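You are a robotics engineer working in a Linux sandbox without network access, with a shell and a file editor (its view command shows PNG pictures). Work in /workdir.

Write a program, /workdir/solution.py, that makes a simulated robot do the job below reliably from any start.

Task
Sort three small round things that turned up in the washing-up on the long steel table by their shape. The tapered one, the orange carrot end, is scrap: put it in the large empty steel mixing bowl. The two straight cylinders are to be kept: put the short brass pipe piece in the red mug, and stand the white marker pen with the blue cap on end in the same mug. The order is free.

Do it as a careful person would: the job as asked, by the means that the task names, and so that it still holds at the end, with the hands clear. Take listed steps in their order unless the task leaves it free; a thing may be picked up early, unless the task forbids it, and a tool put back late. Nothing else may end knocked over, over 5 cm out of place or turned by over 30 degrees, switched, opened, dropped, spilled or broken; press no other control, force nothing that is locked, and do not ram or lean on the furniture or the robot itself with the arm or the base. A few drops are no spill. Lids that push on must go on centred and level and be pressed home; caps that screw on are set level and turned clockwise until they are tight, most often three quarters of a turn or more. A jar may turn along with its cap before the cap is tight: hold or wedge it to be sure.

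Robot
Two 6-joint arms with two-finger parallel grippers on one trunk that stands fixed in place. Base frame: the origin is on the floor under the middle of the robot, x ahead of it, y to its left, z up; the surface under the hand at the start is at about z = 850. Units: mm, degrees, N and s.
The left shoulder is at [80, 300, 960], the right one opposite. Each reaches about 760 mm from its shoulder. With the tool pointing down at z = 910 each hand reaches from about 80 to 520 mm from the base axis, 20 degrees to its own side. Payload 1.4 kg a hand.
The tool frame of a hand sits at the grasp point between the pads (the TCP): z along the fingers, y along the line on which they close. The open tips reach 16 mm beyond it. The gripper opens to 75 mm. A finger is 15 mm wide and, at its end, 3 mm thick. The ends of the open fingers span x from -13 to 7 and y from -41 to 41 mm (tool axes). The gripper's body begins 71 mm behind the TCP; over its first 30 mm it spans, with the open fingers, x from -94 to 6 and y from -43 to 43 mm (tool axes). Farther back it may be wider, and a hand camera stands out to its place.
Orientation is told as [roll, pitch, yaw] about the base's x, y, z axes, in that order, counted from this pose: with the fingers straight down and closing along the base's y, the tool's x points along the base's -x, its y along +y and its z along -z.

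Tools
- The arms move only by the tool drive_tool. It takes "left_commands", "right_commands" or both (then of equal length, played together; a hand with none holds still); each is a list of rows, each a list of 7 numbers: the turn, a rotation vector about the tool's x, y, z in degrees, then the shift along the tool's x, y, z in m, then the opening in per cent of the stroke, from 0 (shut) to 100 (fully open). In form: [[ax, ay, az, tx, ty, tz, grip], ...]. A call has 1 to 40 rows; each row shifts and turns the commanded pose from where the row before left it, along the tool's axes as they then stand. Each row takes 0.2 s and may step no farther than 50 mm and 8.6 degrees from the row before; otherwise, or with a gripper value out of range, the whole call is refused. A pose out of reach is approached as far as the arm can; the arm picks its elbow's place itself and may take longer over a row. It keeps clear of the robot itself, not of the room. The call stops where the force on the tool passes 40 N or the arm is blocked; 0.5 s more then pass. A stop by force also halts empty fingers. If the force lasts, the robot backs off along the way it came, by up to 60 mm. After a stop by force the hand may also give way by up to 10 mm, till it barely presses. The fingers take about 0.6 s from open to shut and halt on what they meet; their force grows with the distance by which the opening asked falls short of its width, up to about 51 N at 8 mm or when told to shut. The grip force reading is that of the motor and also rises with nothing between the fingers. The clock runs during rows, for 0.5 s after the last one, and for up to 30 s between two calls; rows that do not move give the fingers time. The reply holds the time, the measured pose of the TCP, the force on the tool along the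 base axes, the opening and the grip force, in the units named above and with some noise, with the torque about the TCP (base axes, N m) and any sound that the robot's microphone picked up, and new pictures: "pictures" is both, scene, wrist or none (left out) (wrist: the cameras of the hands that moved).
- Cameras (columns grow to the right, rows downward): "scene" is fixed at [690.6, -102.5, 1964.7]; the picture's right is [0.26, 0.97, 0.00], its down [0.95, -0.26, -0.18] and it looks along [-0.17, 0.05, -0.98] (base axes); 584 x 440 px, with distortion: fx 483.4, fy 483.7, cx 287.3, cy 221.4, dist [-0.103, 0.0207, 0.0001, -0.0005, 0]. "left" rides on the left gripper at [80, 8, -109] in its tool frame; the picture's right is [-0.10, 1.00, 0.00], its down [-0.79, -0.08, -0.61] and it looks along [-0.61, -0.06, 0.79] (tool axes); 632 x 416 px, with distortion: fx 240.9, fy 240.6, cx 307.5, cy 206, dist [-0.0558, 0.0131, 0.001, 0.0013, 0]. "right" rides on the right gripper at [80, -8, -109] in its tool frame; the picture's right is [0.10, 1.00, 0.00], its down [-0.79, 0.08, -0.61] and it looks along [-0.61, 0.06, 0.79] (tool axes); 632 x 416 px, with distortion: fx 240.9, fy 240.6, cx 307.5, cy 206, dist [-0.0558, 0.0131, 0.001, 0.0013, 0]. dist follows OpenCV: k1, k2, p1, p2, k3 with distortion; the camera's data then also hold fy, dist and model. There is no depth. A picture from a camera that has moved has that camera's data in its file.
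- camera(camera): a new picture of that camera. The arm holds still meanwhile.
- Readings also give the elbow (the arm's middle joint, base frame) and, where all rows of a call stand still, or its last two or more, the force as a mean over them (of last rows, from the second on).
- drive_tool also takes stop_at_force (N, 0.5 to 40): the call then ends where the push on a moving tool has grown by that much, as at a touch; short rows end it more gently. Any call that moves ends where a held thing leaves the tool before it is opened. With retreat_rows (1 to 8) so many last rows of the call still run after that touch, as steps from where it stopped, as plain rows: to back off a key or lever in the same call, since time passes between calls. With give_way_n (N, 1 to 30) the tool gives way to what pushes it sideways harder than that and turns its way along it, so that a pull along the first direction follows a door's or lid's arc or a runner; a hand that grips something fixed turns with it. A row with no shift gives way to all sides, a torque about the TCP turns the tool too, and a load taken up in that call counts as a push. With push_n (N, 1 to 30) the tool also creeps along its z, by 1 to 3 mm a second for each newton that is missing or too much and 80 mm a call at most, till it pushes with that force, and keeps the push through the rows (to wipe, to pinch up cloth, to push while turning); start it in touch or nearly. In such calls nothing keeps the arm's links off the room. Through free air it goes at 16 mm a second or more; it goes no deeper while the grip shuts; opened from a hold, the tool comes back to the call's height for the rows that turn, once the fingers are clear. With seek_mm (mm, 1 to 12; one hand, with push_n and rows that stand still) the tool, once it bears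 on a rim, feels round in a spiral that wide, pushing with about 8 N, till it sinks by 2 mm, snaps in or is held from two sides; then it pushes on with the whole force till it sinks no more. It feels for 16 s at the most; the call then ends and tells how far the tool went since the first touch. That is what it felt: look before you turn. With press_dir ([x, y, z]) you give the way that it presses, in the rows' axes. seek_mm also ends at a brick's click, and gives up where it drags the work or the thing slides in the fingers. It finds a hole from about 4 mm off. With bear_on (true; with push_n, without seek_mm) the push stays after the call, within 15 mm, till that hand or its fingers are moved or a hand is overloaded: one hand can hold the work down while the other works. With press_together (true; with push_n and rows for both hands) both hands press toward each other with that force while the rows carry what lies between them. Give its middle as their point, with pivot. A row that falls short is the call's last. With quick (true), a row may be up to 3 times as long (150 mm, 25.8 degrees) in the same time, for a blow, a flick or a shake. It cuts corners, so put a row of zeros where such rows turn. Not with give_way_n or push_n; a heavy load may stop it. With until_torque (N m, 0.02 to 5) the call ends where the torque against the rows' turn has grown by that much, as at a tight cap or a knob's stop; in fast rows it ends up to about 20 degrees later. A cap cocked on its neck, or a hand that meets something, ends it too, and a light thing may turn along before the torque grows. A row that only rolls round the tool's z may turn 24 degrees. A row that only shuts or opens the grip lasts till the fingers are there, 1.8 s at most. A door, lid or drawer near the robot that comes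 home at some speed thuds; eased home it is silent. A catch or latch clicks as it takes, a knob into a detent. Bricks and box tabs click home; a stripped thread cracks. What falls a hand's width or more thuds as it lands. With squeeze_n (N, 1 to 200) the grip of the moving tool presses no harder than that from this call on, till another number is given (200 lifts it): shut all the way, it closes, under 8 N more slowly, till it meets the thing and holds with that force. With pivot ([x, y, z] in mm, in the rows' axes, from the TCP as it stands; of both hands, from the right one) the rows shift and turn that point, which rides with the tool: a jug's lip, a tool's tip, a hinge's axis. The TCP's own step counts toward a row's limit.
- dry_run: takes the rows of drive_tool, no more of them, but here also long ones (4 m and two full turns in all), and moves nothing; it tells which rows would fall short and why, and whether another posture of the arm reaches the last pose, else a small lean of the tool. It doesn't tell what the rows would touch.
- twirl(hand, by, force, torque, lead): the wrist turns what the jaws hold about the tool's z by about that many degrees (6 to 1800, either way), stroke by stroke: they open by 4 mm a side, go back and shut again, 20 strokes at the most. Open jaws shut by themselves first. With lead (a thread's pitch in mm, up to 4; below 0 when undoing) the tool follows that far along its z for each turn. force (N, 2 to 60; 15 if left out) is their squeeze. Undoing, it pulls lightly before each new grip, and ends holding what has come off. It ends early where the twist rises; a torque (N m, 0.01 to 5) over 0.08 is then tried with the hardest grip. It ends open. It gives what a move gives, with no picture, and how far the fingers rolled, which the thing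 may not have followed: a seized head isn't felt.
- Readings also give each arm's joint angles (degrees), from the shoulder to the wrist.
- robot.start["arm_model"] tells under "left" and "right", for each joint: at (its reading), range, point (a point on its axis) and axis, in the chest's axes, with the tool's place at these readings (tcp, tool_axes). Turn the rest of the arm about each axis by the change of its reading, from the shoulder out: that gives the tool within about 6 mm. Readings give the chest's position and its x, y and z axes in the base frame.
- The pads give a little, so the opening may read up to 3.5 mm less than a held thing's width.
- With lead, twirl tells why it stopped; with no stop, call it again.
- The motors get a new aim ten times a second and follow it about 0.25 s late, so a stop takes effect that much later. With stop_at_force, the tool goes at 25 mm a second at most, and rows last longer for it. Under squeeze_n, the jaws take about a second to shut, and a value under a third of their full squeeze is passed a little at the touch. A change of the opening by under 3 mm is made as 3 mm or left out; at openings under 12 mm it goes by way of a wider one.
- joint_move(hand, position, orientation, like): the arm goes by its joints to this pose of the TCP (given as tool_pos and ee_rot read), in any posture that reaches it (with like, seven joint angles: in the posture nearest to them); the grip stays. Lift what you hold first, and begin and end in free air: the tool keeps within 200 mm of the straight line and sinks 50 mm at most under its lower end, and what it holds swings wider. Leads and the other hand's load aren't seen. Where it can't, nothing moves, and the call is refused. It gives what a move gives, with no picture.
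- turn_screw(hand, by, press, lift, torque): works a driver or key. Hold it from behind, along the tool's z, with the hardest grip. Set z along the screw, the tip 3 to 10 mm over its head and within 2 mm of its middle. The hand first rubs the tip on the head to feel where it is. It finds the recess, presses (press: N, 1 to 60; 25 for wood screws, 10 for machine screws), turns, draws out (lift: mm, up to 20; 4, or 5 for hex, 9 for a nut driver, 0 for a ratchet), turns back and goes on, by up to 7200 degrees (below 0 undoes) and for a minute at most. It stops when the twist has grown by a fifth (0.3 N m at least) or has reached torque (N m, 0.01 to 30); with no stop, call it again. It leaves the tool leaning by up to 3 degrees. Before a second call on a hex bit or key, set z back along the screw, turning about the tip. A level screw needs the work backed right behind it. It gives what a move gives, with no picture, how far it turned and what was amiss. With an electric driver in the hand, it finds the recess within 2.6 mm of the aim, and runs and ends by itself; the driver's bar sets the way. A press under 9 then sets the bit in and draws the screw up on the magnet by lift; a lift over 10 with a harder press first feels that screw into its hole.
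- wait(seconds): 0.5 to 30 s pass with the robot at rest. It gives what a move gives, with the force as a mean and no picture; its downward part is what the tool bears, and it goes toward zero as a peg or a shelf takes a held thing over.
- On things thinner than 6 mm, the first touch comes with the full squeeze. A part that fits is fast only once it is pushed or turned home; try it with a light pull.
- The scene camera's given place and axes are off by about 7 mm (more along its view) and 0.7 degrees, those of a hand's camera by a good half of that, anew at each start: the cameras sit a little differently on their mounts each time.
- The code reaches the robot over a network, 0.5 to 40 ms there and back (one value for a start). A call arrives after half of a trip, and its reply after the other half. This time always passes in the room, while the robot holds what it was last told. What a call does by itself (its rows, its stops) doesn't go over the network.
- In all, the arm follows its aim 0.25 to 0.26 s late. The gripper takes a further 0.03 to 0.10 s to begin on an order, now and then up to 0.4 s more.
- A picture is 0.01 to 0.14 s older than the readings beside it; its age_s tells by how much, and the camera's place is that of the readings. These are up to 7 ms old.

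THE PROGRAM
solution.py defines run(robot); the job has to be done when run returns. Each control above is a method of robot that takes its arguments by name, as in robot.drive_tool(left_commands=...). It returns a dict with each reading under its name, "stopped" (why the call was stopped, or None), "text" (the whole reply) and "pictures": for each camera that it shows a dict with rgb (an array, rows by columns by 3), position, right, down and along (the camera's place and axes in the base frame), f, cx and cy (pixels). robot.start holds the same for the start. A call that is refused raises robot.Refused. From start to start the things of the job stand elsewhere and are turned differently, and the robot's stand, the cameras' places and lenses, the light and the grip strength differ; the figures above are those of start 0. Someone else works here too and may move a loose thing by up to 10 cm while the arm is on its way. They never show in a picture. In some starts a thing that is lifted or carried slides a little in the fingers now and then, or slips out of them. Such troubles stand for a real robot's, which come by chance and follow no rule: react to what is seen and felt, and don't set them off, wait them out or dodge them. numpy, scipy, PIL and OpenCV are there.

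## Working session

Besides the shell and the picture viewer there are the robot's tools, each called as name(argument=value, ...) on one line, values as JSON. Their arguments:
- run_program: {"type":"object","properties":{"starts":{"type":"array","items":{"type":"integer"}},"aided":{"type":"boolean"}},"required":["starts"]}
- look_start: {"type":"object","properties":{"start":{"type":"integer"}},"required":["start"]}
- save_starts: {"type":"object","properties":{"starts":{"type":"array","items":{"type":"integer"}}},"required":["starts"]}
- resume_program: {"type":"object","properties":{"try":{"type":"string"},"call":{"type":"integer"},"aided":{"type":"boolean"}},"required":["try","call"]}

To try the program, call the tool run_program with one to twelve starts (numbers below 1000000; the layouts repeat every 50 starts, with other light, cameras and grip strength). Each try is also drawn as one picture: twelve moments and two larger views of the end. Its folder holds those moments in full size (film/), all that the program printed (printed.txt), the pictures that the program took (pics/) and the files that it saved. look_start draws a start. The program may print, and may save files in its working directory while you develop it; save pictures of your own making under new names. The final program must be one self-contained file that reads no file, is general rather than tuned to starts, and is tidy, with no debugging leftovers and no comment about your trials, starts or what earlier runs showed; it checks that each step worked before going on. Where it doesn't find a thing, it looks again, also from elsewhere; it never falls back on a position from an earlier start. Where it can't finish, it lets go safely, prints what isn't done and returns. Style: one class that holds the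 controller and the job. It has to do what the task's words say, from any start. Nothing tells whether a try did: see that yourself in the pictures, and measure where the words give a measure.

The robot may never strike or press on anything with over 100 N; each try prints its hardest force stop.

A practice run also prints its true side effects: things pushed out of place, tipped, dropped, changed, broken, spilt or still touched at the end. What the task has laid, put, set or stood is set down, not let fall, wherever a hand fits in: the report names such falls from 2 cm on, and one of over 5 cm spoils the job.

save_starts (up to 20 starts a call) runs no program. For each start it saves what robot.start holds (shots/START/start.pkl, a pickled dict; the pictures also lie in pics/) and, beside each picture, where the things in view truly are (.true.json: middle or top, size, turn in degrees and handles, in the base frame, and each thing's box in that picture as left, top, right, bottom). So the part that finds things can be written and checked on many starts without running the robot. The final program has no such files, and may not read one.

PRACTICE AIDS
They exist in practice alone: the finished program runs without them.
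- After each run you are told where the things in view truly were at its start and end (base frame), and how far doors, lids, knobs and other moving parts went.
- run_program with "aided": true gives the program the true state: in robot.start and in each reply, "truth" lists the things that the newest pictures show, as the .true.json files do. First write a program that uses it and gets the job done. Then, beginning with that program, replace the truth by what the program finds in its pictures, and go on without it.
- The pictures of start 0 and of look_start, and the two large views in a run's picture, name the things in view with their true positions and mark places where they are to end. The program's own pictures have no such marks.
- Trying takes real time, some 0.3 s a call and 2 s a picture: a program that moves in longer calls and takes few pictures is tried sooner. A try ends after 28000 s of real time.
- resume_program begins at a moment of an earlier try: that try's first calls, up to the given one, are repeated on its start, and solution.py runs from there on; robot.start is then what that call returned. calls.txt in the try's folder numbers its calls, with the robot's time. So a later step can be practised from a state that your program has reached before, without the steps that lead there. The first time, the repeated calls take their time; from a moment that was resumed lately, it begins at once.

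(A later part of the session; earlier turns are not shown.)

```bash
cd /workdir/dev && sed -n 1,400p p3.py
```

```text
    # ------------------------------------------------------------ planning

    def obstacles(self):
        """Distance functions of the room and of what stands in it."""
        def surroundings(points):
            x, y = points[..., 0] - self.front, points[..., 1]
            return np.minimum(FREE_DEPTH - 8.0 - x, np.maximum(20.0 - x, np.minimum(550.0 - y, y - self.bowl[1] + 160)))

        def cylinder(centre, axis, half_length, radius):
            return lambda points: cylinder_gap(points, centre, axis, half_length, radius)

        gaps = {"table": lambda points: points[..., 2] - TABLE, "surroundings": surroundings,
                "bowl": partial(wall_gap, middle=self.bowl, profile=BOWL_WALL)}
        gaps.update({name: cylinder(*self.pose(name), HALF_LENGTH[name], RADIUS[name]) for name in self.pitch})
        if "mug" in self.pitch:
            middle = self.pose("mug")[0]
            gaps["mug"] = partial(wall_gap, middle=middle, profile=MUG_WALL)
            gaps["handle"] = cylinder(middle + HANDLE_OFFSET * heading(self.handle) + 3.0 * UP, UP, 33.0, 17.0)
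            if "pen" in self.in_mug:
                gaps["pen"] = cylinder(middle + 72.0 * UP, UP, 24.0, 58.0)
        return gaps

    def clearance(self, hand, joints, model, load, skip=(), close=()):
        """The least gap round a hand and its load at each row of joint readings.

        Gaps to obstacles that the fingers have to come close to count threefold. The load may then all but touch.
        """
        points, radii = self.body(hand, joints, np.vstack([load, model]))
        position, axes = self.true_pose(OTHER[hand])
        least = (np.linalg.norm(points - position - axes @ HAND_MIDDLE, axis=-1) - radii).min(-1) - HAND_RADIUS
        for key, distance in self.obstacles().items():
            if key not in skip:
                gaps = distance(points) - radii
                own, loaded = gaps[..., len(load):], gaps[..., :len(load)].min(-1, initial=np.inf)
                if key in close:
                    own = own * np.where(radii[len(load):] > 0, 1.0, 3.0)
                    loaded = np.inf if key == "table" else SAFE + 10 * (loaded + 1)
                elif close:
                    loaded = SAFE + 2 * loaded
                least = np.minimum(least, np.minimum(own.min(-1), loaded))
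        return least

    def rate(self, joints, clearance):
        """How good poses are, from their clearance and from how near the joints come to their limits."""
        margins = joint_margins(joints)
        score = np.minimum(clearance, ROOMY) - 0.4 * np.maximum(14.0 - margins, 0.0).sum(-1)
        return np.where((margins.min(-1) > 0) & (clearance >= SAFE - min(self.setbacks, 4)), score, -np.inf)

    def noise(self, count):
        """Random costs that grow with the setbacks, so that a plan that failed isn't simply made again."""
        return min(self.setbacks, 4) * self.random.normal(size=count)

    def shun(self, positions, axes):
        """Costs for poses like those at which an approach came to nothing."""
        return sum(12.0 * np.exp(-np.square(positions - plan["position"]).sum(1) / 20 ** 2
                                 - np.square(axes - plan["axes"]).sum((1, 2)) / 0.4) for plan in self.unfinished)

    def choose(self, hand, positions, axes, costs, approaches, **shapes):
        """The best of these tool poses together with its straight way in, or None if none will do."""
        joints = self.joints_for(hand, positions, axes)
        costs = costs + self.noise(len(positions)) + self.shun(positions, axes)
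        bounds, scores = self.rate(joints, ROOMY) - costs, np.full(len(joints), -np.inf)
        queue = np.argsort(-bounds)[:np.isfinite(bounds).sum()]
        for count in (8, 24, 72):
            while len(queue) and bounds[queue[0]] > scores.max():
                batch, queue = queue[:100], queue[100:]
                scores[batch] = self.rate(joints[batch], self.clearance(hand, joints[batch], **shapes)) - costs[batch]
            best = np.argsort(-scores)[:min(np.isfinite(scores).sum(), count)]
            if not len(best):
                break
            ways, at_end = approaches(positions[best], axes[best]), scores[best, None]
            line = positions[best, None, None] + ways[:, :, None] * np.linspace(0.2, 1.0, 5)[:, None]
            path = self.joints_for(hand, line, np.broadcast_to(axes[best, None, None], line.shape + (3,)))
            along = self.rate(path, self.clearance(hand, path, **shapes)) - costs[best, None, None]
            total = (np.minimum(along.min(-1), at_end) + at_end) / 2 - 0.3 * np.arange(len(ways[0]))
            first, second = np.unravel_index(np.argmax(total), total.shape)
            if np.isfinite(total[first, second]):
                index, way = best[first], ways[first, second]
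                return {"score": total[first, second], "hand": hand, "index": index, "position": positions[index],
                        "axes": axes[index], "way": way, "via": 0.4 * way}
            scores[best] = -np.inf
        return None

    def plan_set_down(self, hand, name, centre, axis, goal):
        """Where to let go of a thing held like this: in the mug, in the bowl, or at a place on the table.

        The pipe piece goes to one side of the mug, and the pen slides down the wall at the other side.
        """
        spot = goal if isinstance(goal, tuple) else None
        axis = axis * np.sign(axis @ centre + 1e-9)
        load = load_model(name, centre, axis)
        model = hand_model(np.ptp(load[:, 1]) + (-2.5 if name == "pipe" else 9.0))
        if spot:
            middle, floor, tilts = np.array(spot[:2]), TABLE, np.arange(-36.0, 71.0, 2.0)
        elif goal == "bowl":
            middle, floor, tilts = self.bowl, BOWL_FLOOR, np.arange(-36.0, 71.0, 6.0)
        else:
            middle, floor, tilts = self.pose("mug")[0][:2], MUG_FLOOR, np.arange(-24.0, 91.0, 4.0)
        options = []
        for tilt in tilts:
            axes = tool_axes(0.0, tilt)
            lean = np.degrees(np.arccos(min(abs(axes[2] @ axis), 1.0)))
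            lift = (floor - (load[:, :3] @ axes[2]).min()) * UP - axes @ centre * [1, 1, 0]
            if spot and abs(lean - (0.0 if spot[3] else 90.0)) < (4.0 if spot[3] else 6.0):
                options.append((tilt, lift, abs(lean - (0.0 if spot[3] else 90.0))))
            elif goal == "bowl":
                options += [(tilt, lift + offset, 0.15 * min(lean, 90 - lean) + 0.05 * np.linalg.norm(offset))
                            for offset in grid([-50, 0, 50], [0], [0])]
            elif goal == "mug" and name == "pen" and lean <= 21 and axes[2] @ centre < -25:
                options += [(tilt, lift + (offset - HALF_LENGTH[name] * axes @ axis) * [1, 1, 0], 0.15 * lean)
                            for offset in 22.0 * heading(np.arange(0.0, 360.0, 30.0))]
            elif goal == "mug" and name == "pipe" and tilt % 8 == 0:
                shape = np.vstack([load, model])
                ahead, _, fall = deepest_in_mug(np.column_stack([shape[:, :3] @ axes.T, shape[:, 3]]), axes @ centre)
                lift[2] = MUG_FLOOR - (shape[:, :3] @ axes[2]).min()
                fall += lift[2] + (load[:, :3] @ axes[2]).min() - MUG_FLOOR
                if fall < 46:
                    options.append((tilt, lift + [ahead, 0.0, fall], 0.6 * fall + 0.3 * min(lean, 30.0)))
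        if not options:
            return None
        index, azimuths = grid(np.arange(len(options)), AZIMUTHS).T
        tilts, offsets, costs = (np.array(column)[index.astype(int)] for column in zip(*options))
        positions = np.r_[middle, 0.0] + (turn(azimuths[:, None] * UP) @ offsets[..., None])[..., 0]
        axes = tool_axes(azimuths, tilts)
        foot = centre + HALF_LENGTH[name] * axis
        if spot and not spot[3]:
            costs = np.where(np.abs(axes @ axis @ heading(spot[2])) > 0.985, costs, np.inf)
        if goal == "mug" and "pipe" in self.in_mug:
            for point, room, weight in ((foot, 36.0, 1.0), (foot - 40.0 * axis, 24.0, 0.4)):
                apart = np.linalg.norm((positions + axes @ point)[:, :2] - middle - self.in_mug["pipe"], axis=1)
                costs = costs + weight * np.maximum(room - apart, 0.0)

        def approaches(positions, axes):
            if name == "pen" and goal == "mug":
                return (105.0 * UP + (np.r_[middle, 0.0] - positions - axes @ foot) * [1, 1, 0])[:, None]
            slants = np.array([0.4, 1.0, 0.0] if goal == "mug" else [0.0, 0.4, 1.0])
            return (125.0 if goal == "bowl" else 70.0) * unit(UP - slants[:, None] * axes[:, None, :, 2])

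        plan = self.choose(hand, positions, axes, costs, approaches, model=model, load=load, skip=(name,),
                           close=("table", "mug") if goal == "mug" else ("table",))
        if plan and name == "pen" and goal == "mug":
            to_wall = -3.0 * unit(plan["way"] * [1, 1, 0])
            plan.update(position=plan["position"] + to_wall, way=plan["way"] - to_wall, via=52.0 * UP)
        return plan and dict(plan, anchor=None if spot else goal)

    def plan_grasp(self, hand, name, goal, pose=None, worth=None):
        """The best grasp of a thing with which it can also be set down at the goal."""
        middle, axis = pose or self.pose(name)
        upright, worth, plans = abs(axis[2]) > 0.5, worth or self.worth(hand, name, goal), []
        overlap = max(1.0 - self.room_around(name, load_model(name, middle, axis)[:, :3]), 0.0)
        for shift, yaw, room, cost, angles in grasp_styles(name, axis, goal == "mug"):
            azimuth, skew, roll = angles.T
            spot = middle + ((shift - 0.12 * abs(roll[:, None])) * UP if upright else shift * heading(azimuth + yaw))
            swing_room = [0.0, 0.0, 0.0, 0.3 * abs(skew).max() * (name == "pen") - overlap]
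            for tilt in np.arange(-36.0, 67.0, 6.0):
                centre, held_axis = hold = make_hold(name, upright, tilt, shift, yaw)
                load, axes = load_model(name, *hold), tool_axes(azimuth + skew, np.full(len(angles), tilt), roll)
                width, positions = np.ptp(load[:, 1]), spot - axes @ (centre + shift * held_axis)
                costs = cost + 0.2 * abs(skew) + 0.25 * abs(roll) + 0.08 * abs(tilt - 20)
                plan = self.choose(hand, positions, axes, costs, ways_in, model=hand_model(width + room),
                                   load=load + swing_room, skip=(name,), close=("table", "surroundings"))
                if plan:
                    plans.append(dict(plan, anchor=name, goal=goal, hold=hold, width=width, opening=width + room,
                                      score=plan["score"] + worth(upright, tilt, shift, yaw)))
        return best_of(plans)

    def exposure(self, centres):
        """How far a load that fell from here might bounce beyond where it can be picked up again."""
        scatter = 30.0 + 0.6 * (centres[..., 2] - TABLE)
        return np.maximum(np.abs(centres[..., 0] - self.front - LANE) + scatter - LANE, 0.0)

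    def plan_lift(self, hand, way_in):
        """The way up for a thing just gripped: low and away from the table's edge where there is room for that."""
        position, axes = self.true_pose(hand)
        ways = np.vstack([way_in, 55.0 * unit(grid([0.0, 0.4, 0.8], [-0.6, 0.0, 0.6], [1.0])),
                          55.0 * unit(grid([1.0], [-0.8, 0.0, 0.8], [0.35, 0.65]))])
        steps = ways[:, None] * np.linspace(0.2, 1.0, 5)[:, None]
        joints = self.joints_for(hand, position + steps, np.broadcast_to(axes, steps.shape + (3,)))
        along = self.rate(joints, self.clearance(hand, joints, hand_model(self.opening(hand)), self.load(hand),
                                                 close=("table",)))
        centres = self.held_pose()[0] + steps
        risk = self.exposure(centres).mean(1) + self.exposure(centres[:, -1] * [1, 1, 0] + (TABLE + 100) * UP)
        return position + ways[np.argmax(along.mean(1) - 0.3 * risk + 0.1 * ways[:, 2])], axes

    def worth(self, hand, name, goal):
        """A function that tells how well the thing can be set down at the goal from a given kind of hold."""
        @cache
        def score(*kind):
            plan = self.plan_set_down(hand, name, *make_hold(name, *kind), goal)
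            return plan["score"] if plan else -np.inf
        return score

    def room_around(self, name, points):
        """How far a thing, given by points on it, is from whatever else stands on the table."""
        skip = ("table", "mug", "handle") if name == "mug" else ("table", name)
        return np.min([gap(points).min(-1) for key, gap in self.obstacles().items() if key not in skip], 0)

    def free_spots(self, hand, name, upright):
        """Places (x, y, yaw, pitch) on the table with room for a thing, the handiest for this hand first."""
        spots = grid(self.front + np.array([40.0, 60.0, 85.0, 110.0]), np.arange(-150.0, 451.0, 25.0),
                     [0.0] if upright else np.arange(-90.0, 90.0, 22.5), [90.0 if upright else 0.0])
        shape = load_model(name, np.zeros(3), UP if upright else heading(0.0))[:, :3]
        centres = np.column_stack([spots[:, :2], np.full(len(spots), TABLE - shape[:, 2].min())])
        points = centres[:, None] + shape @ np.swapaxes(turn(spots[:, 2:3] * UP), 1, 2)
        room, inland = self.room_around(name, points), points[..., 0].min(1) - self.front
        costs = (np.linalg.norm(centres - arm_base(hand), axis=1) - 2.0 * np.minimum(room, 70.0)
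                 - 2.0 * np.minimum(inland, 45.0) + 10 * self.noise(len(spots)))
        outside = np.linalg.norm(spots[:, :2] - self.bowl, axis=1) > BOWL_WALL[-1, 0]
        return [tuple(spots[i]) for i in np.argsort(costs) if room[i] > 15 and inland[i] > 5 and outside[i]]

    def takers(self, name):
        """The hands that can grip a thing where it is, whatever is to become of it, with their best scores."""
        plans = [self.plan_grasp(hand, name, None, worth=lambda *_: 0.0) for hand in HANDS]
        return {plan["hand"]: plan["score"] for plan in plans if plan}

    def plan_direct(self, name):
        return best_of(self.plan_grasp(hand, name, GOALS[name]) for hand in HANDS)

    def plan_relay(self, name):
        """A grasp for moving a thing to a place on the table from where it can be taken to its goal."""
        goal, upright = GOALS[name], bool(self.pitch[name])
        target = np.r_[self.bowl, TABLE] if goal == "bowl" else self.pose("mug")[0]
        takers, plans = self.takers(name), []
        for last in sorted(HANDS, key=lambda hand: np.linalg.norm(target - arm_base(hand))) if takers else ():
            worth = self.worth(last, name, goal)
            for spot in self.free_spots(last, name, upright)[:40]:
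                if np.linalg.norm(spot[:2] - self.pose(name)[0][:2]) < 25:
                    continue
                onward = self.plan_grasp(last, name, goal, self.pose(name, spot[:3]), worth)
                for hand in takers if onward else ():
                    plan = self.plan_grasp(hand, name, spot)
                    if plan:
                        plans.append(dict(plan, score=plan["score"] + onward["score"]))
                if len(plans) >= 4:
                    break
            if plans:
                break
        return best_of(plans)

    def plan_stroke(self, name, opening, positions, axes, strokes, costs):
        """The best of these tool poses at a thing, for either hand, from which their strokes can be made as well."""
        plans = []
        for hand in HANDS:
            shapes = {"model": hand_model(opening), "load": self.load(hand), "close": ("table", "surroundings", name)}
            ends = self.joints_for(hand, positions + strokes, axes)
            at_end = self.rate(ends, ROOMY)
            ends = ends[np.isfinite(at_end)]
            at_end[np.isfinite(at_end)] = self.rate(ends, self.clearance(hand, ends, skip=(name,), **shapes))
            plans.append(self.choose(hand, positions, axes, costs - at_end, ways_in, **shapes))
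        plan = best_of(plans)
        return plan and dict(plan, anchor=name, opening=opening, stroke=strokes[plan["index"]])

    def plan_push(self, name):
        """A way for shut fingers to push a thing that can't be gripped where it is out into the open."""
        (middle, axis), plans = self.pose(name), []
        shape = load_model(name, middle, axis)[:, :3]
        azimuth, tilt, roll, run_up = grid(AZIMUTHS[::2], range(-24, 61, 12), range(-36, 37, 12), range(7, 24, 4)).T
        axes = tool_axes(azimuth, tilt, roll)
        tips = (axes @ FINGER_TIP) * [1, 1, 0] + ((hand_model(0.0)[:40, :3] @ axes[:, 2].T).min(0) - 3.0)[:, None] * UP
        for direction in heading(np.arange(0.0, 360.0, 30.0)):
            swept = shape + np.linspace(0.0, PUSH, 6)[:, None, None] * direction
            room, slant = self.room_around(name, swept), abs(direction @ axis)
            if room.min() < room[0] - 2 or room[-1] < room[0] + 15 or swept[-1, :, 0].min() < self.front + 35:
                continue
            flank = 1 / max(slant / HALF_LENGTH[name], np.sqrt(1 - slant ** 2) / RADIUS[name])
            positions = np.r_[middle[:2], TABLE] - (flank + run_up[:, None]) * direction - tips
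            costs = 0.5 * run_up + 10 * slant * (name == "pen") - 0.3 * min(room[-1], 70.0)
            plans.append(self.plan_stroke(name, 0.0, positions, axes, (PUSH + run_up[:, None]) * direction, costs))
        return best_of(plans)

    def plan_drag(self, stroke):
        """A way to slide the mug along the table with its rim between the fingers."""
        middle = self.pose("mug")[0]
        handle = rings([(-30.0, 17.0), (36.0, 17.0)], 8) + middle + HANDLE_OFFSET * heading(self.handle)
        swept = np.vstack([load_model("mug", middle, UP)[:, :3], handle]) + np.linspace(0, 1, 8)[:, None, None] * stroke
        room, inland = self.room_around("mug", swept), middle[0] + stroke[0] - self.front
        if room.min() < min(room[0] - 2, 10.0) or (stroke[0] < 0 and inland < RADIUS["mug"] + 5):
            return None
        azimuth, tilt, side = grid(AZIMUTHS, range(-12, 49, 6), [-1, 1]).T
        axes = tool_axes(azimuth, tilt)
        positions = middle + (HALF_LENGTH["mug"] - 12) * UP + MUG_WALL[1, 0] * side[:, None] * axes[..., 1] - axes @ PAD
        return self.plan_stroke("mug", 26.0, positions, axes, np.tile(stroke, (len(axes), 1)), 0.08 * abs(tilt - 20))

    def plan_clearing(self, name):
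        """A way to slide the mug aside so that a thing behind it can be taken."""
        trials = []
        for length, angle in grid([50.0, 80.0], np.arange(0.0, 360.0, 30.0)) if "mug" in self.pitch else ():
            plan, trial = self.plan_drag(length * heading(angle)), copy(self)
            if plan:
                trial.state = self.state.copy()
                trial.state[SLOTS["mug"][:2]] += plan["stroke"][:2]
                trials += [(score - 0.05 * length, plan, trial) for score in trial.takers(name).values()]
        for _, plan, trial in sorted(trials, key=lambda entry: -entry[0])[:4]:
            if trial.plan_direct(name) or trial.plan_relay(name):
                return plan
        return None

    def plan_return(self, name):
        """A way to slide the mug back, if it was moved aside."""
        stroke = np.zeros(3) if self.mug_home is None else self.mug_home - self.pose(name)[0]
        if np.linalg.norm(stroke) < 20:
            self.mug_home = None
        elif self.setbacks < MOST_SETBACKS // 2:
            return self.plan_drag(stroke)
        return None

    def rate_routes(self, hand, routes):
        """The cost of each route, given by its corners' joint readings, and whether it keeps clear."""
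        model, load = hand_model(self.opening(hand)), self.load(hand)
        lines = [resample(route, 0.5) for route in routes]
        lengths = np.array([len(line) for line in lines]) / 2
        steps = int(np.clip(np.median(lengths) / 2.5, 10, 60))
        samples = np.array([line[np.linspace(0, len(line) - 1, steps).astype(int)] for line in lines])
        (places, axes), ends = self.true_pose(hand, samples), routes[0, [0, -1]]
        from_ends = np.linalg.norm(places[:, :, None] - self.true_pose(hand, ends)[0], axis=-1)
        wanted = np.minimum((self.clearance(hand, ends, model, load) - 2 + 0.3 * from_ends).min(-1), TRAVEL_CLEARANCE)
        clearance = self.clearance(hand, samples, model, load)
        lack = np.maximum(wanted - clearance, 0.0)
        costs = (12 * lack.max(1) + 30 * lack.mean(1) + lengths
                 + 0.2 * np.linalg.norm(np.diff(places, axis=1), axis=-1).sum(1))
        if len(load):
            centres = places + axes @ self.held["centre"]
            risk = self.exposure(centres)
            costs += 2.0 * risk.mean(1) + risk.max(1) + 0.2 * centres[..., 2].max(1)
        return costs, (clearance >= np.minimum(wanted, SAFE)).all(1)

    def plan_route(self, hand, goal):
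        """Joint readings along a way to the goal's that keeps clear and carries a load low over the table."""
        start, count = self.joints(hand), 70
        size = np.linspace(0.0, 1.0, count)[:, None, None]
        for _ in range(6):
            shares = self.random.uniform([0.0, 0.55], [0.45, 1.0], (count, 2))
            places, axes = self.true_pose(hand, start + shares[..., None] * (goal - start))
            places = places + size * self.random.uniform([-130, -60, -10], [70, 60, 200], (count, 2, 3))
            tilts = size * self.random.uniform(-10, 50, (count, 2, 1)) * [0, -1, 0]
            vias = self.joints_for(hand, places, axes @ turn(tilts.reshape(-1, 3)).reshape(count, 2, 3, 3))
            for spread in (12.0, 8.0, 5.0, 0.0):
                routes = np.array([[start, *pair, goal] for pair in np.clip(vias, JOINT_LOW, JOINT_HIGH)])
                costs, clear = self.rate_routes(hand, routes)
                best = np.argmin(costs)
                vias = routes[best, 1:3] + spread * size[::2] * self.random.normal(size=(count // 2, 2, 6))
            if clear[best]:
                return np.vstack([resample(routes[best, i:i + 2], 2.5)[1:] for i in range(3)])
        raise RuntimeError(f"no clear way for the {hand} arm")

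    def load(self, hand):
        if self.held and self.held["hand"] == hand:
            return load_model(self.held["name"], self.held["centre"], self.held["axis"])
        return np.zeros((0, 4))

    # ------------------------------------------------------------ moving

    def call(self, hand, control, /, **arguments):
        """Use one of the robot's controls. After a stop or a refusal, go on from where the hand is."""
        try:
            self.reading = control(**arguments)
            trouble = self.reading["stopped"]
        except self.robot.Refused as refusal:
            trouble = f"refused: {refusal}"
        if trouble:
            self.command[hand], self.bias[hand] = self.read_pose(hand), np.zeros(6)
            raise RuntimeError(f"a move of the {hand} arm ended early ({trouble})")

    def drive(self, hand, rows, **options):
        for first in range(0, len(rows), 40):
            self.call(hand, self.robot.drive_tool, **{hand + "_commands": rows[first:first + 40]}, **options)

    def set_opening(self, hand, opening, **options):
        self.grip[hand] = float(np.clip(100 * opening / STROKE, 0, 100))
        self.drive(hand, [[0.0] * 6 + [self.grip[hand]]] * 3, **options)

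    def follow(self, hand, path):
        """Drive through these joint readings.

        Each joint is led by what its friction holds it back, and the command is offset by the bias:
        a shift and a turn, learnt from where the arm comes to rest.
        """
        start = here = self.joints(hand)
        (position, axes), bias, lead, rows = self.command[hand], self.bias[hand], np.zeros(6), []
        for joints in path:
            moving = np.abs(joints - here) > 0.08
            lead, here = np.where(moving, np.sign(joints - here) * FRICTION_LAG, lead), np.where(moving, joints, here)
            aim, aim_axes = forward(hand, joints + lead)
            step, rotation = aim + bias[:3] - position, axes.T @ turn_between(axes, turn(bias[3:]) @ aim_axes)
            parts = int(max(np.linalg.norm(step) / 35, np.linalg.norm(rotation) / 6)) + 1
            for _ in range(parts):
                rows.append([*(rotation / parts).tolist(), *(axes.T @ step / parts / 1000).tolist(), self.grip[hand]])
                position, axes = position + step / parts, axes @ turn(rotation / parts)
        self.command[hand] = position, axes
        self.drive(hand, rows + [[0.0] * 6 + [self.grip[hand]]])
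        reached = self.joints(hand)
        trail = np.clip(path[-1] + lead - reached, -FRICTION_LAG, FRICTION_LAG)
        felt, felt_axes = forward(hand, reached + np.where((reached - start) * np.sign(lead) > 0.3, lead, trail))
        bias = bias + 0.6 * np.r_[aim - felt, turn_between(felt_axes, aim_axes)]
        self.bias[hand] = np.clip(bias, -MOST_BIAS, MOST_BIAS)

    def settle(self, hand, position, axes, tolerance):
        """Correct the tool's place by the least joint motion. The tolerance widens with each try."""
        def error(joints):
```

```bash
cd /workdir/dev && sed -n 400,800p p3.py
```

```text
        def error(joints):
            place, turned = self.true_pose(hand, joints)
            return np.r_[place - position, 2.0 * turn_between(axes, turned)]

        for tries in range(7):
            miss, slope = jacobian(error, self.joints(hand))
            if np.linalg.norm(miss[:3]) < tolerance + 0.6 * tries:
                return
            if tries == 6 or (tries >= 2 and np.linalg.norm(miss[:3]) > 11):
                raise RuntimeError(f"the {hand} hand is held up")
            self.follow(hand, [self.joints(hand) - np.linalg.solve(slope.T @ slope + np.eye(6), slope.T @ miss)])

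    def glide(self, hand, position, axes, tolerance=None):
        """Move the tool straight to a pose in short stages; with a tolerance, check that it gets there."""
        start, start_axes = self.true_pose(hand)
        rotation = turn_between(start_axes, axes)
        stages = int(max(np.linalg.norm(position - start) / 20, np.linalg.norm(rotation) / 10)) + 1
        for share in np.arange(1, stages + 1) / stages:
            aim = start + share * (position - start), turn(share * rotation) @ start_axes
            joints = np.clip(self.joints_for(hand, *aim), JOINT_LOW - [3, 3, 8, 3, 3, 3], JOINT_HIGH + 3)
            self.follow(hand, np.linspace(self.joints(hand), joints, 4)[1:])
            if tolerance:
                self.settle(hand, *aim, tolerance if share == 1 else max(tolerance, 6.5))

    def travel(self, hand, joints):
        self.withdraw(hand)
        if np.abs(joints - self.joints(hand)).max() > 2:
            self.follow(hand, self.plan_route(hand, np.clip(joints, JOINT_LOW - 3, JOINT_HIGH + 3)))

    def withdraw(self, hand):
        """Back out along the way that the hand came in."""
        if hand in self.way_out:
            self.glide(hand, *self.way_out[hand])
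            del self.way_out[hand]

    def park(self, hand):
        """Take the arm aside. A joint move there also sets the commanded pose to a known one."""
        joints = PARKED * [SIDE[hand], 1, 1, 1, 1, 1]
        if np.abs(joints - self.joints(hand)).max() > 3:
            self.travel(hand, joints)
            position, axes = forward(hand, joints)
            angles = Rotation.from_matrix(axes @ TOOL_DOWN).as_euler("xyz", degrees=True)
            self.call(hand, self.robot.joint_move, hand=hand, position=position.tolist(), orientation=angles.tolist())
            self.command[hand], self.bias[hand] = (position, axes), np.zeros(6)

    # ------------------------------------------------------------ the job

    def read_scene(self, view):
        """Find everything in a scene picture.

        A thing that was let go inside the mug, or that shows there after a slip, counts as in it unless it is found
        on the table. Only one that was let go there and also shows there isn't searched for.
        """
        self.scene, shown = view, {}
        self.bowl = self.find_bowl()
        if self.front_pixel is None:
            self.front_pixel = self.find_front()
        self.front = back_project(self.camera("scene", view), self.front_pixel, TABLE)[0, 0]
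        self.forget(self.look("scene", ["mug"], view)[1])
        if "mug" in self.pitch:
            self.find_handle()
            shown = self.look_into_mug()
        self.forget(self.look("scene", set(GOALS) - (set(shown) & set(self.in_mug)), view)[1])
        self.in_mug = {name: spot for name, spot in {**self.in_mug, **shown}.items() if name not in self.pitch}

    def survey(self):
        """Park the arms and look over the table."""
        for hand in HANDS:
            self.park(hand)
        self.read_scene(self.picture("scene"))

    def forget(self, names):
        for name in names:
            self.pitch.pop(name, None)

    def look_from(self, hand, target, names, direction, distances, heights, tilts):
        """Look for things around a place with a hand's camera, from the handiest of these poses."""
        back, height, tilt, aside = grid(distances, heights, tilts, [-20, -10, 0, 10, 20]).T
        positions = target * [1, 1, 0] - back[:, None] * heading(direction + aside) + height[:, None] * UP
        joints = self.joints_for(hand, positions, tool_axes(direction + aside, tilt))
        clearance = self.clearance(hand, joints, hand_model(STROKE), self.load(hand)) - TRAVEL_CLEARANCE
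        costs = 0.03 * (back + height) + 0.1 * (tilt + abs(aside)) + self.noise(len(joints))
        scores = self.rate(joints, clearance) - costs
        if np.isfinite(scores.max()):
            self.travel(hand, joints[np.argmax(scores)])
            self.look(hand, names)

    def look_closer(self, hand, target, names):
        direction = bearing(target - arm_base(hand))
        self.look_from(hand, target, names, direction, np.arange(110, 271, 40), [1030, 1060], [15, 25, 35])

    def watch_mug(self, hand):
        """Have an idle hand look at the mug from the side."""
        self.set_opening(hand, STROKE)
        self.look_from(hand, self.pose("mug")[0], ["mug"], -60.0 * SIDE[hand], [270, 310, 350], [1110], [50, 56])

    def watch_hold(self):
        """Measure from the side how the held thing stands to the mug. False if the mug doesn't show."""
        eye = OTHER[self.held["hand"]]
        view = self.picture(eye)
        if "mug" not in self.look(eye, ["mug"], view)[0]:
            return False
        self.measure_hold(eye, view)
        return True

    def missing(self):
        return [name for name in SHAPES if name not in self.pitch and name not in self.in_mug]

    def look_around(self):
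        """Look along the table with the hands' cameras for what the scene camera doesn't show."""
        for hand, y in (("left", 120.0), ("right", -30.0), ("left", 340.0), ("right", self.bowl[1])):
            if self.missing():
                self.set_opening(hand, STROKE)
                self.look_closer(hand, np.array([self.front + 110, y, TABLE]), self.missing())
                self.park(hand)

    def is_done(self, name):
        if GOALS[name] == "mug":
            return name in self.in_mug
        return name in self.pitch and np.linalg.norm(self.pose(name)[0][:2] - self.bowl) < BOWL_WALL[3, 0]

    def snapshot(self):
        """The two ends of each thing. Those of a held thing are in the tool frame."""
        poses = {name: self.pose(name) for name in self.pitch}
        if self.held:
            poses[self.held["name"]] = self.held["centre"], self.held["axis"]
        return dict({name: ends_of(name, *pose) for name, pose in poses.items()}, bowl=np.array([[*self.bowl, TABLE]]))

    def check_anchor(self, hand, anchor):
        """Look again at the thing that the hand is going for. The scene camera settles what the hand's leaves open."""
        wanted = {anchor} & set(SHAPES)
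        seen, gone, unsure = self.look(hand, wanted)
        self.check_hold()
        if self.held and (self.held["name"], anchor) == ("pen", "mug") and self.watch_hold():
            seen.add("mug")
        in_doubt = (wanted | gone | unsure) - seen
        if in_doubt or anchor == "bowl":
            self.scene = self.picture("scene")
        if anchor == "bowl":
            bowl = self.find_bowl()
            if np.linalg.norm(bowl - self.bowl) > 20:
                self.bowl = bowl
        if in_doubt:
            found, lost, _ = self.look("scene", in_doubt, self.scene)
            if anchor in (gone | lost) - found - seen:
                raise RuntimeError(f"the {anchor} is not where it was")

    def approach(self, plan):
        """Go in to a planned pose in stages, looking on the way. False if the plan has to be made anew."""
        hand, anchor, axes, before = plan["hand"], plan["anchor"], plan["axes"], self.snapshot()
        self.travel(hand, self.joints_for(hand, plan["position"] + plan["way"], axes))
        self.unfinished.append(plan)
        position = plan["position"]
        stages = [(plan["way"], 8.0), (plan["via"], 2.5)] + ([] if self.held else [(np.zeros(3), 2.5)])
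        for offset, tolerance in stages:
            self.way_out[hand] = (position + plan["way"], axes)
            self.glide(hand, position + offset, axes, tolerance)
            self.check_anchor(hand, anchor)
            moved = {name: ends - before.get(name, np.inf) for name, ends in self.snapshot().items()}
            changed = [name for name, shift in moved.items() if np.abs(shift).max() > 7]
            if changed:
                far = [name for name in changed if np.abs(moved[name]).max() > 20]
                if far and not self.held:
                    raise RuntimeError(f"the {far[0]} has moved")
                if "mug" in far:
                    self.scene = self.picture("scene")
                    self.find_handle()
                self.unfinished.pop()
                return False
            position = plan["position"] + (moved[anchor].mean(0) if anchor else 0.0)
            if self.held:
                lower = np.argmin(before[self.held["name"]] @ axes[2])
                position = position - axes @ moved[self.held["name"]][lower]
        if self.held:
            self.lower(hand, position, axes, 2.0 if (self.held["name"], anchor) == ("pipe", "mug") else 6.0)
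        else:
            self.settle(hand, position, axes, 1.5)
        self.unfinished.pop()
        return True

    def lower(self, hand, position, axes, tolerance):
        """Bring a held thing down to its place, then stop pressing, so that the hand stays put when it opens."""
        free_bias = self.bias[hand]
        self.glide(hand, position, axes, tolerance)
        self.bias[hand] = free_bias
        self.follow(hand, [self.joints(hand)])

    def check_hold(self):
        if self.held and self.opening(self.held["hand"]) < LEAST_WIDTH[self.held["name"]]:
            name, self.held = self.held["name"], None
            raise RuntimeError(f"the {name} is not in the fingers")

    def pick(self, plan):
        hand, name, goal = plan["hand"], plan["anchor"], plan["goal"]
        for _ in range(5):
            self.withdraw(hand)
            self.set_opening(hand, plan["opening"])
            if self.approach(plan):
                break
            plan = self.plan_grasp(hand, name, goal)
            if not plan:
                raise RuntimeError(f"the {name} can't be taken where it is now")
        else:
            raise RuntimeError(f"the {name} doesn't stay in one place")
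        self.set_opening(hand, 0.0, squeeze_n=SQUEEZE[name])
        if not LEAST_WIDTH[name] < self.opening(hand) < plan["width"] + 6:
            self.set_opening(hand, plan["opening"])
            raise RuntimeError(f"the fingers did not close on the {name}")
        centre, axis = plan["hold"]
        axis = axis * np.sign(self.pose(name)[1] @ plan["axes"] @ axis)
        self.held = {"hand": hand, "name": name, "goal": goal, "grasp": (centre, axis), "centre": centre, "axis": axis}
        self.taken.add(name)
        self.forget([name])
        self.way_out[hand] = self.plan_lift(hand, plan["way"])
        self.withdraw(hand)
        self.look(hand)
        self.check_hold()

    def push(self, plan):
        hand, axes, stroke = plan["hand"], plan["axes"], plan["stroke"]
        self.set_opening(hand, plan["opening"])
        if self.approach(plan):
            end = self.true_pose(hand)[0] + stroke
            self.glide(hand, end, axes, 6.0)
            self.way_out[hand] = (end - 0.4 * stroke + plan["way"], axes)

    def drag(self, plan):
        hand, axes = plan["hand"], plan["axes"]
        self.set_opening(hand, plan["opening"])
        if self.approach(plan):
            self.mug_home = self.pose("mug")[0] if self.mug_home is None else self.mug_home
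            self.set_opening(hand, 0.0, squeeze_n=SQUEEZE["mug"])
            start = self.true_pose(hand)[0]
            try:
                self.lower(hand, start + plan["stroke"], axes, 6.0)
            finally:
                end = self.true_pose(hand)[0]
                self.state[SLOTS["mug"][:2]] += (end - start)[:2]
                self.way_out[hand] = (end + plan["way"], axes)
            self.set_opening(hand, plan["opening"])

    def foot_in_mug(self):
        """Where the held pen's lower end is from the middle of the mug's floor; infinitely high if it's outside."""
        ends = ends_of("pen", *self.held_pose()) - np.r_[self.pose("mug")[0][:2], MUG_FLOOR]
        foot = ends[np.argmin(ends[:, 2])]
        return foot if np.linalg.norm(foot[:2]) < RADIUS["mug"] else np.full(3, np.inf)

    def put_down(self):
        """Set the held thing down at its goal or, failing that, on the table."""
        hand, name = self.held["hand"], self.held["name"]
        if (name, self.held["goal"]) == ("pen", "mug"):
            self.watch_mug(OTHER[hand])
        for _ in range(5):
            goals = [self.held["goal"]] if self.held["goal"] else []
            for upright in [False] if name == "pen" else [True, False]:
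                goals += self.free_spots(hand, name, upright)[:20]
            for goal in goals:
                plan = self.plan_set_down(hand, name, self.held["centre"], self.held["axis"], goal)
                if plan:
                    break
            else:
                raise RuntimeError(f"no place for the {name}")
            if self.approach(plan):
                if (name, goal) == ("pen", "mug") and self.watch_hold() and self.foot_in_mug()[2] > 8 + self.setbacks:
                    raise RuntimeError("the pen doesn't reach the mug's floor")
                self.release(goal == "mug")
                if goal == GOALS[name]:
                    self.setbacks, self.unfinished = 0, []
                return
        raise RuntimeError(f"the {name} doesn't get to its place")

    def release(self, in_mug):
        hand, name = self.held["hand"], self.held["name"]
        (centre, axis), (position, axes) = self.held_pose(), self.true_pose(hand)
        self.held = None
        self.set_opening(hand, self.opening(hand) + (7.0 if name == "pipe" and in_mug else 16.0))
        if in_mug:
            self.in_mug[name] = (centre - self.pose("mug")[0])[:2]
            if name == "pen":
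                self.way_out[hand] = (position - 80.0 * axes[:, 2] + 15.0 * UP, axes)
        else:
            self.place_anew(name, np.r_[centre[:2], bearing(axis)], 90 * np.round(axis[2]))
        self.withdraw(hand)

    def next_plan(self):
        """The best plan for one of the things that are left; with none, they are searched for anew.

        The others need room in and around the mug, so the pen waits for them unless that seems beyond hope.
        """
        names = [name for name in GOALS if name in self.pitch and not self.is_done(name)
                 and (GOALS[name] == "bowl" or "mug" in self.pitch)]
        planners = [self.plan_direct, self.plan_relay, self.plan_push]
        stages = [(planner, [name for name in names if name != "pen"]) for planner in planners + [self.plan_clearing]]
        if "pen" in names and (self.is_done("pipe") and self.is_done("carrot") or self.setbacks >= MOST_SETBACKS - 3):
            stages += [(self.plan_return, ["mug"])] + [(planner, ["pen"]) for planner in planners]
        for planner, group in stages:
            plan = best_of(planner(name) for name in group)
            if plan:
                return plan
        self.forget(names)
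        raise RuntimeError("no way found to take what is left")

    def recover(self):
        """After a setback: back out, and look again at a held thing and at the mug that it is meant for.

        A pen that got stuck well above the mug's floor has met the pipe piece there.
        """
        with suppress(RuntimeError):
            self.check_hold()
        if self.held and self.held["name"] == "pen" and "pipe" in self.in_mug and "mug" in self.pitch:
            foot = self.foot_in_mug()
            if 14 < foot[2] < 60:
                self.in_mug["pipe"] = foot[:2]
        for hand in HANDS:
            if not self.grip[hand] and not (self.held and self.held["hand"] == hand):
                self.set_opening(hand, 28.0)
            self.withdraw(hand)
        if self.held and self.held["goal"] == "mug":
            self.watch_mug(OTHER[self.held["hand"]])
            self.look("scene", ["mug"])
        self.check_hold()

    def get_ready(self):
        """Raise the hands, and tie each hand's camera to its fingers and to the things on the table.

        A hand beside the bowl first backs out from under the rim.
        """
        for hand in HANDS:
            position, axes = self.true_pose(hand)
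            if position[2] < TABLE + 100:
                outward = np.r_[position[:2] - self.bowl, 0.0]
                if 0 < np.linalg.norm(outward) - BOWL_WALL[-1, 0] < 160:
                    position = position + 35.0 * unit(outward)
                    self.glide(hand, position, axes)
                self.glide(hand, position + [-20.0, 0.0, 130.0], turn([0.0, -25.0, 0.0]) @ axes)
        self.survey()
        for hand, names in (("right", ["carrot", "mug"]), ("left", ["pipe", "mug"])):
            if hand not in self.mount:
                self.calibrate_mount(hand)
                known = [self.pose(name)[0] for name in names if name in self.pitch]
                self.look_closer(hand, np.mean(known or [[self.front + 110, 50.0, TABLE]], axis=0), names)
                self.park(hand)

    def give_up(self):
        """Set a held thing down, take the arms aside and tell what is left."""
        with suppress(RuntimeError):
            self.recover()
            if self.held:
                self.held["goal"] = None
                self.put_down()
        if self.held:
            hand = self.held["hand"]
            position, axes = self.way_out[hand] = self.true_pose(hand)
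            height = (position + self.load(hand)[:, :3] @ axes.T)[:, 2].min() - TABLE
            with suppress(RuntimeError):
                self.lower(hand, position - height * UP, axes, 6.0)
            with suppress(RuntimeError):
                self.release(False)
        with suppress(RuntimeError):
            self.survey()
        for name in GOALS:
            if not self.is_done(name):
                print(f"Not done: the {name} is not in the {GOALS[name]}.")

    def work(self):
        self.read_scene(make_view(self.reading["pictures"]["scene"]))
        for _ in range(MOST_ROUNDS):
            try:
                self.recover()
                if len(self.mount) < len(HANDS):
                    self.get_ready()
                if not self.held:
                    self.survey()
                    self.look_around()
                    if all(self.is_done(name) for name in GOALS):
                        return
                    plan = self.next_plan()
                    if "stroke" in plan:
                        (self.drag if plan["anchor"] == "mug" else self.push)(plan)
                        continue
                    self.pick(plan)
                self.put_down()
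            except RuntimeError as setback:
                print("Setback:", setback)
                self.setbacks += 1
                if self.setbacks == MOST_SETBACKS:
                    break
        self.give_up()


def run(robot):
    Sorter(robot).work()
```

```bash
cd /workdir/dev && cat tplan.py data.py build.sh debug.py; ls; ls ../shots | wc -l
```

```text
import pickle,json,os,time,sys,numpy as np
exec(open('main.py').read())
from data import truthpos
np.set_printoptions(precision=0,suppress=True,linewidth=200)
class Rb: pass
def desc(S,p):
    if not p: return 'None'
    z = p['axes'][:, 2]; y = p['axes'][:, 1]
    return f"{p['hand'][0]} sc={p['score']:.0f} az={bearing(y)-90:.0f} t={np.degrees(np.arctan2(z@heading(bearing(y)-90),-z[2])):.0f}"+(f" R{np.degrees(np.arcsin(y[2])):.0f}" if abs(y[2])>.02 else '')
def setup(s):
    st=pickle.load(open(f'../shots/{s}/start.pkl','rb')); rb=Rb(); rb.start=st; S=Sorter(rb)
    T=truthpos({t['name']:t for c in ('scene','left') for t in json.load(open(f'../shots/{s}/pics/000_{c}.true.json'))['things']})
    S.bowl=T['bowl'][0][:2]; S.front=S.bowl[0]-108; S.handle=T['mug'][2]['yaw']
    for n in SHAPES: S.place_anew(n,np.r_[T[n][0][:2],T[n][2]['yaw']],0 if n=='pen' else 90)
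    S.reading=dict(S.reading)
    def go(hand,q):
        p,a=forward(hand,q); S.reading[hand+'_tool_pos']=p; S.reading[hand+'_ee_rot']=Rotation.from_matrix(a@TOOL_DOWN).as_euler('xyz',degrees=True)
    S.travel=go; S.look=lambda *a:None; S.set_opening=lambda *a:None
    S.parkall=lambda:[go(h,PARKED*[SIDE[h],1,1,1,1,1]) for h in HANDS]; S.parkall()
    return S
def sim(S):
    line=''
    for _ in range(9):
        if all(S.is_done(n) for n in GOALS): break
        t0=time.time()
        try: p=S.next_plan()
        except RuntimeError: line+=' FAIL '+str([n for n in GOALS if not S.is_done(n)]); break
        n=p['anchor']
        if n=='mug':
            line+=f" | DRAG {desc(S,p)} {p['stroke']} {time.time()-t0:.0f}s"; S.mug_home=S.pose('mug')[0] if S.mug_home is None else S.mug_home; S.state[SLOTS[n][:2]]+=p['stroke'][:2]; continue
        if 'stroke' in p:
            line+=f" | PUSH {n} {desc(S,p)} {p['stroke']} {time.time()-t0:.0f}s"; pl=S.state[SLOTS[n]].copy(); pl[:2]+=PUSH*unit(p['stroke'])[:2]; S.place_anew(n,pl,S.pitch[n]); continue
        if n=='pen' and p['goal']=='mug':
            S.travel(p['hand'],S.joints_for(p['hand'],p['position']+p['way'],p['axes'])); o=OTHER[p['hand']]; S.watch_mug(o); w=S.true_pose(o); line+=f" | W{w[0]} az={bearing(w[1][:,2]):.0f} m={joint_margins(S.joints(o)).min():.0f}"
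        d=S.plan_set_down(p['hand'],n,*p['hold'],p['goal']); c=d['position']+d['axes']@p['hold'][0]; ax=d['axes']@p['hold'][1]
        line+=f" | {n}{'' if isinstance(p['goal'],str) else '>'+str(np.array(p['goal'][:3]))} {desc(S,p)} y{p['hold'][1][1]:.1f} / {desc(S,d)[2:]}"+(f" fall={c[2]-877:.0f}" if n=='pipe' else '')+f" {time.time()-t0:.0f}s"
        S.parkall()
        if p['goal']=='mug': S.in_mug[n]=(c-S.pose('mug')[0])[:2]; S.forget([n])
        else: S.place_anew(n,np.r_[c[:2],bearing(ax)],90*np.round(ax[2]))
    return line
if __name__=='__main__':
  for s in (list(map(int,sys.argv[1:])) or sorted(map(int,os.listdir('../shots')))):
    print(s,sim(setup(s)),flush=True)
from base import *
def views(run):
    L=pickle.load(open(f'/workdir/runs/{run}/log.pkl','rb')); T={}; out=[]
    for i,(n,k,r) in enumerate(L):
        if 'left_tool_pos' in r: last=r
        for t in r.get('truth',[]) or []: T[t['name']]=t
        for c,p in (r.get('pictures') or {}).items():
            out.append(dict(i=i,cam=c,pic=p,T=dict(T),read=last))
    return out
def truthpos(T):
    o={}
    for n,k in (('carrot end','carrot'),('brass nipple','pipe'),('mug','mug'),('marker pen','pen'),('large mixing bowl','bowl')):
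        if n not in T: continue
        t=T[n]; c=np.array(t['centre']); a=np.radians(t['yaw']); d=np.array([np.cos(a),np.sin(a),0])
        if k=='mug': c=c-17*d
        o[k]=(c,d,t)
    return o
#!/bin/bash
cd /workdir/dev; (cat p1.py; cat p2.py p3.py) > main.py
if [ "$1" = final ]; then cp main.py ../solution.py; else cat main.py debug.py > ../solution.py; fi
python3 -c "import ast;ast.parse(open('../solution.py').read())"; wc -l ../solution.py


# ==== debug wrapper
import pickle, time, traceback, builtins
_out = []
def print(*a): _out.append(' '.join(map(str, a)))
np.set_printoptions(precision=1, suppress=True, linewidth=200)
_T = {}; _log = []
def _truth():
    o = {}
    for n, k in (('carrot end', 'carrot'), ('brass nipple', 'pipe'), ('mug', 'mug'), ('marker pen', 'pen')):
        if n in _T:
            t = _T[n]; c = np.array(t['centre'], float)
            o[k] = c - 17 * heading(float(t['yaw'])) if k == 'mug' else c
    return o
class _Rb:
    def __init__(s, r): s.r = r; s.start = r.start if 'scene' in (r.start.get('pictures') or {}) else dict(r.start, **{k: v for k, v in r.camera(camera='scene').items() if k in ('pictures', 'truth')}); s.Refused = r.Refused; s.n = 0; s.note('start', {}, s.start)
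    def note(s, name, k, r):
        _log.append((name, k, r))
        if r.get('pictures'): _T.clear()
        for t in r.get('truth') or []: _T[t['name']] = t
    def __getattr__(s, name):
        def f(**k):
            r = getattr(s.r, name)(**k); s.n += 1; s.note(name, k, r); return r
        return f
def _wrap(name, after):
    old = getattr(Sorter, name)
    def f(self, *a, **k):
        t = time.process_time(); n0 = self.robot.n
        if name == 'look':
            pre = pickle.dumps({key: v for key, v in self.__dict__.items() if key not in ('robot', 'scene', 'reading')})
        r = old(self, *a, **k)
        if name == 'look': _log.append(('look', dict(pre=pre, eye=a[0], wanted=list(a[1]) if len(a) > 1 else []), {}))
        after(self, r, a, k, time.process_time() - t, self.robot.n - n0); return r
    setattr(Sorter, name, f)
def _look(S, r, a, k, dt, n):
    T = _truth(); s = f"[{S.robot.n}] t={S.reading['time']:.0f} look {a[0]} gone={sorted(r[1])} unsure={sorted(r[2])}"
    for m in sorted(r[0]): s += f" {m}{'' if S.pitch[m] or m=='pen' else '(LYING)'}" + (f"{(S.pose(m)[0]-T[m])[:2]}" if m in T else f"@{S.pose(m)[0][:2]}")
    if S.held:
        m = S.held['name']; s += f" | held c={S.held['centre']} ax={100*S.held['axis']} op={S.opening(S.held['hand'])}" + (f" err={S.held_pose()[0]-T[m]} true={T[m]}" if m in T else '')
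    print(s + f" ({dt:.1f}s)")
def _desc(S, p):
    if not p: return 'None'
    z = p['axes'][:, 2]; y = p['axes'][:, 1]
    return f"{p['hand']} {p['anchor']}->{np.array(p['goal']) if 'goal' in p else ''} sc={p['score']:.1f} p={p['position']} az={bearing(y)-90:.0f} tilt={np.degrees(np.arctan2(z@heading(bearing(y)-90),-z[2])):.0f} way={p['way']} q={S.joints_for(p['hand'],p['position'],p['axes']).round()} op={p.get('opening')} yaw={p['hold'][1][1] if 'hold' in p else 0:.1f} stroke={p.get('stroke')}"
_wrap('look', _look)
def _mh(S, r, a, k, dt, n):
    T = _truth(); m = S.held['name']
    if a[0] == S.held['hand']: return
    c, ax = S.held_pose(); ax = ax * np.sign(ax[2])
    print(f"    SIDE c={S.held['centre']} ax={100*S.held['axis']} foot={c-66.5*ax-S.pose('mug')[0]+[0,0,39]}" + (f" relerr={c-S.pose('mug')[0]-T[m]+T['mug']}" if m in T and 'mug' in T else '') + f" ({dt:.1f}s)")
_wrap('measure_hold', _mh)
_wrap('next_plan', lambda S, r, a, k, dt, n: print(f"[{S.robot.n}] PLAN ({dt:.1f}s)"))
_wrap('look_into_mug', lambda S, r, a, k, dt, n: print('    mug masses', r, 'true', (_truth()['pipe']-_truth()['mug']) if {'pipe','mug'} <= set(_truth()) else ''))
_wrap('settle', lambda S, r, a, k, dt, n: (n>1 or a[3]<2.1) and print(f"    settle tol={a[3]} n={n} bias={S.bias[a[0]][:3]} miss={S.true_pose(a[0])[0]-a[1]} rot={turn_between(a[2],S.true_pose(a[0])[1])}"))
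_wrap('plan_route', lambda S, r, a, k, dt, n: print(f"    route {a[0]} n={len(r)} clear={S.clearance(a[0], r, hand_model(S.opening(a[0])), S.load(a[0]))[::max(1,len(r)//10)].round()} ({dt:.1f}s)"))
_wrap('calibrate_mount', lambda S, r, a, k, dt, n: print('mount', a[0], S.mount[a[0]]['position'] - CAMERA_IN_TOOL[a[0]]))
_wrap('set_opening', lambda S, r, a, k, dt, n: print(f"[{S.robot.n}] opening {a[0]} {a[1]:.0f} -> {S.opening(a[0])} f={S.reading[a[0]+'_gripper_force']}"))
_old_approach = Sorter.approach
def _approach(S, plan):
    print(f"[{S.robot.n}] APPROACH", _desc(S, plan)); r = _old_approach(S, plan); print('  ->', r); return r
Sorter.approach = _approach
_run = run
def run(robot):
    try: _run(_Rb(robot))
    except Exception:
        print(traceback.format_exc()); builtins.print('EXC', traceback.format_exc()[-300:])
    builtins.print([l for l in _out if l.startswith('Setback') or l.startswith('Not')])
    open('out.txt', 'w').write('\n'.join(_out) + '\n'); pickle.dump(_log, open('log.pkl', 'wb'))
a.txt
b.txt
base.py
bowl.pkl
bowlM.npy
build.sh
data.py
debug.py
e1.py
ed.py
em.py
err.pkl
err.py
fing.pkl
fing.py
fr.py
log.pkl
m1.png
main.py
main_old.py
mont.py
out.txt
p1.py
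p1.v1
p1.v2
p1.v3
p1.v4
p1.v5
p1.v6
p1.v7
p2.py
p2.v1
p2.v2
p2.v3
p2.v4
p2.v5
p2.v6
p2.v7
p3.py
p3.v1
p3.v2
p3.v3
p3.v4
p3.v5
p3.v6
p3.v7
rep.py
sh.pkl
shp.py
stub.py
t1.py
t2.py
t3.py
t4.py
t5.py
tab.py
tab2.py
tall.py
tb.py
tbowl.py
tbowl2.py
tcase.py
tdo.py
tdry.py
tf.py
tfp.py
th.py
th2.py
tj.py
tl.py
tland.py
tlift.py
tm.py
tm2.py
tmc.py
tmv.py
tp.py
tplan.py
tq.py
ts.py
tscene.py
tsk.py
tsl.py
tsv.py
tsv2.py
tw.py
tz.py
vis.py
x1.py
117
```

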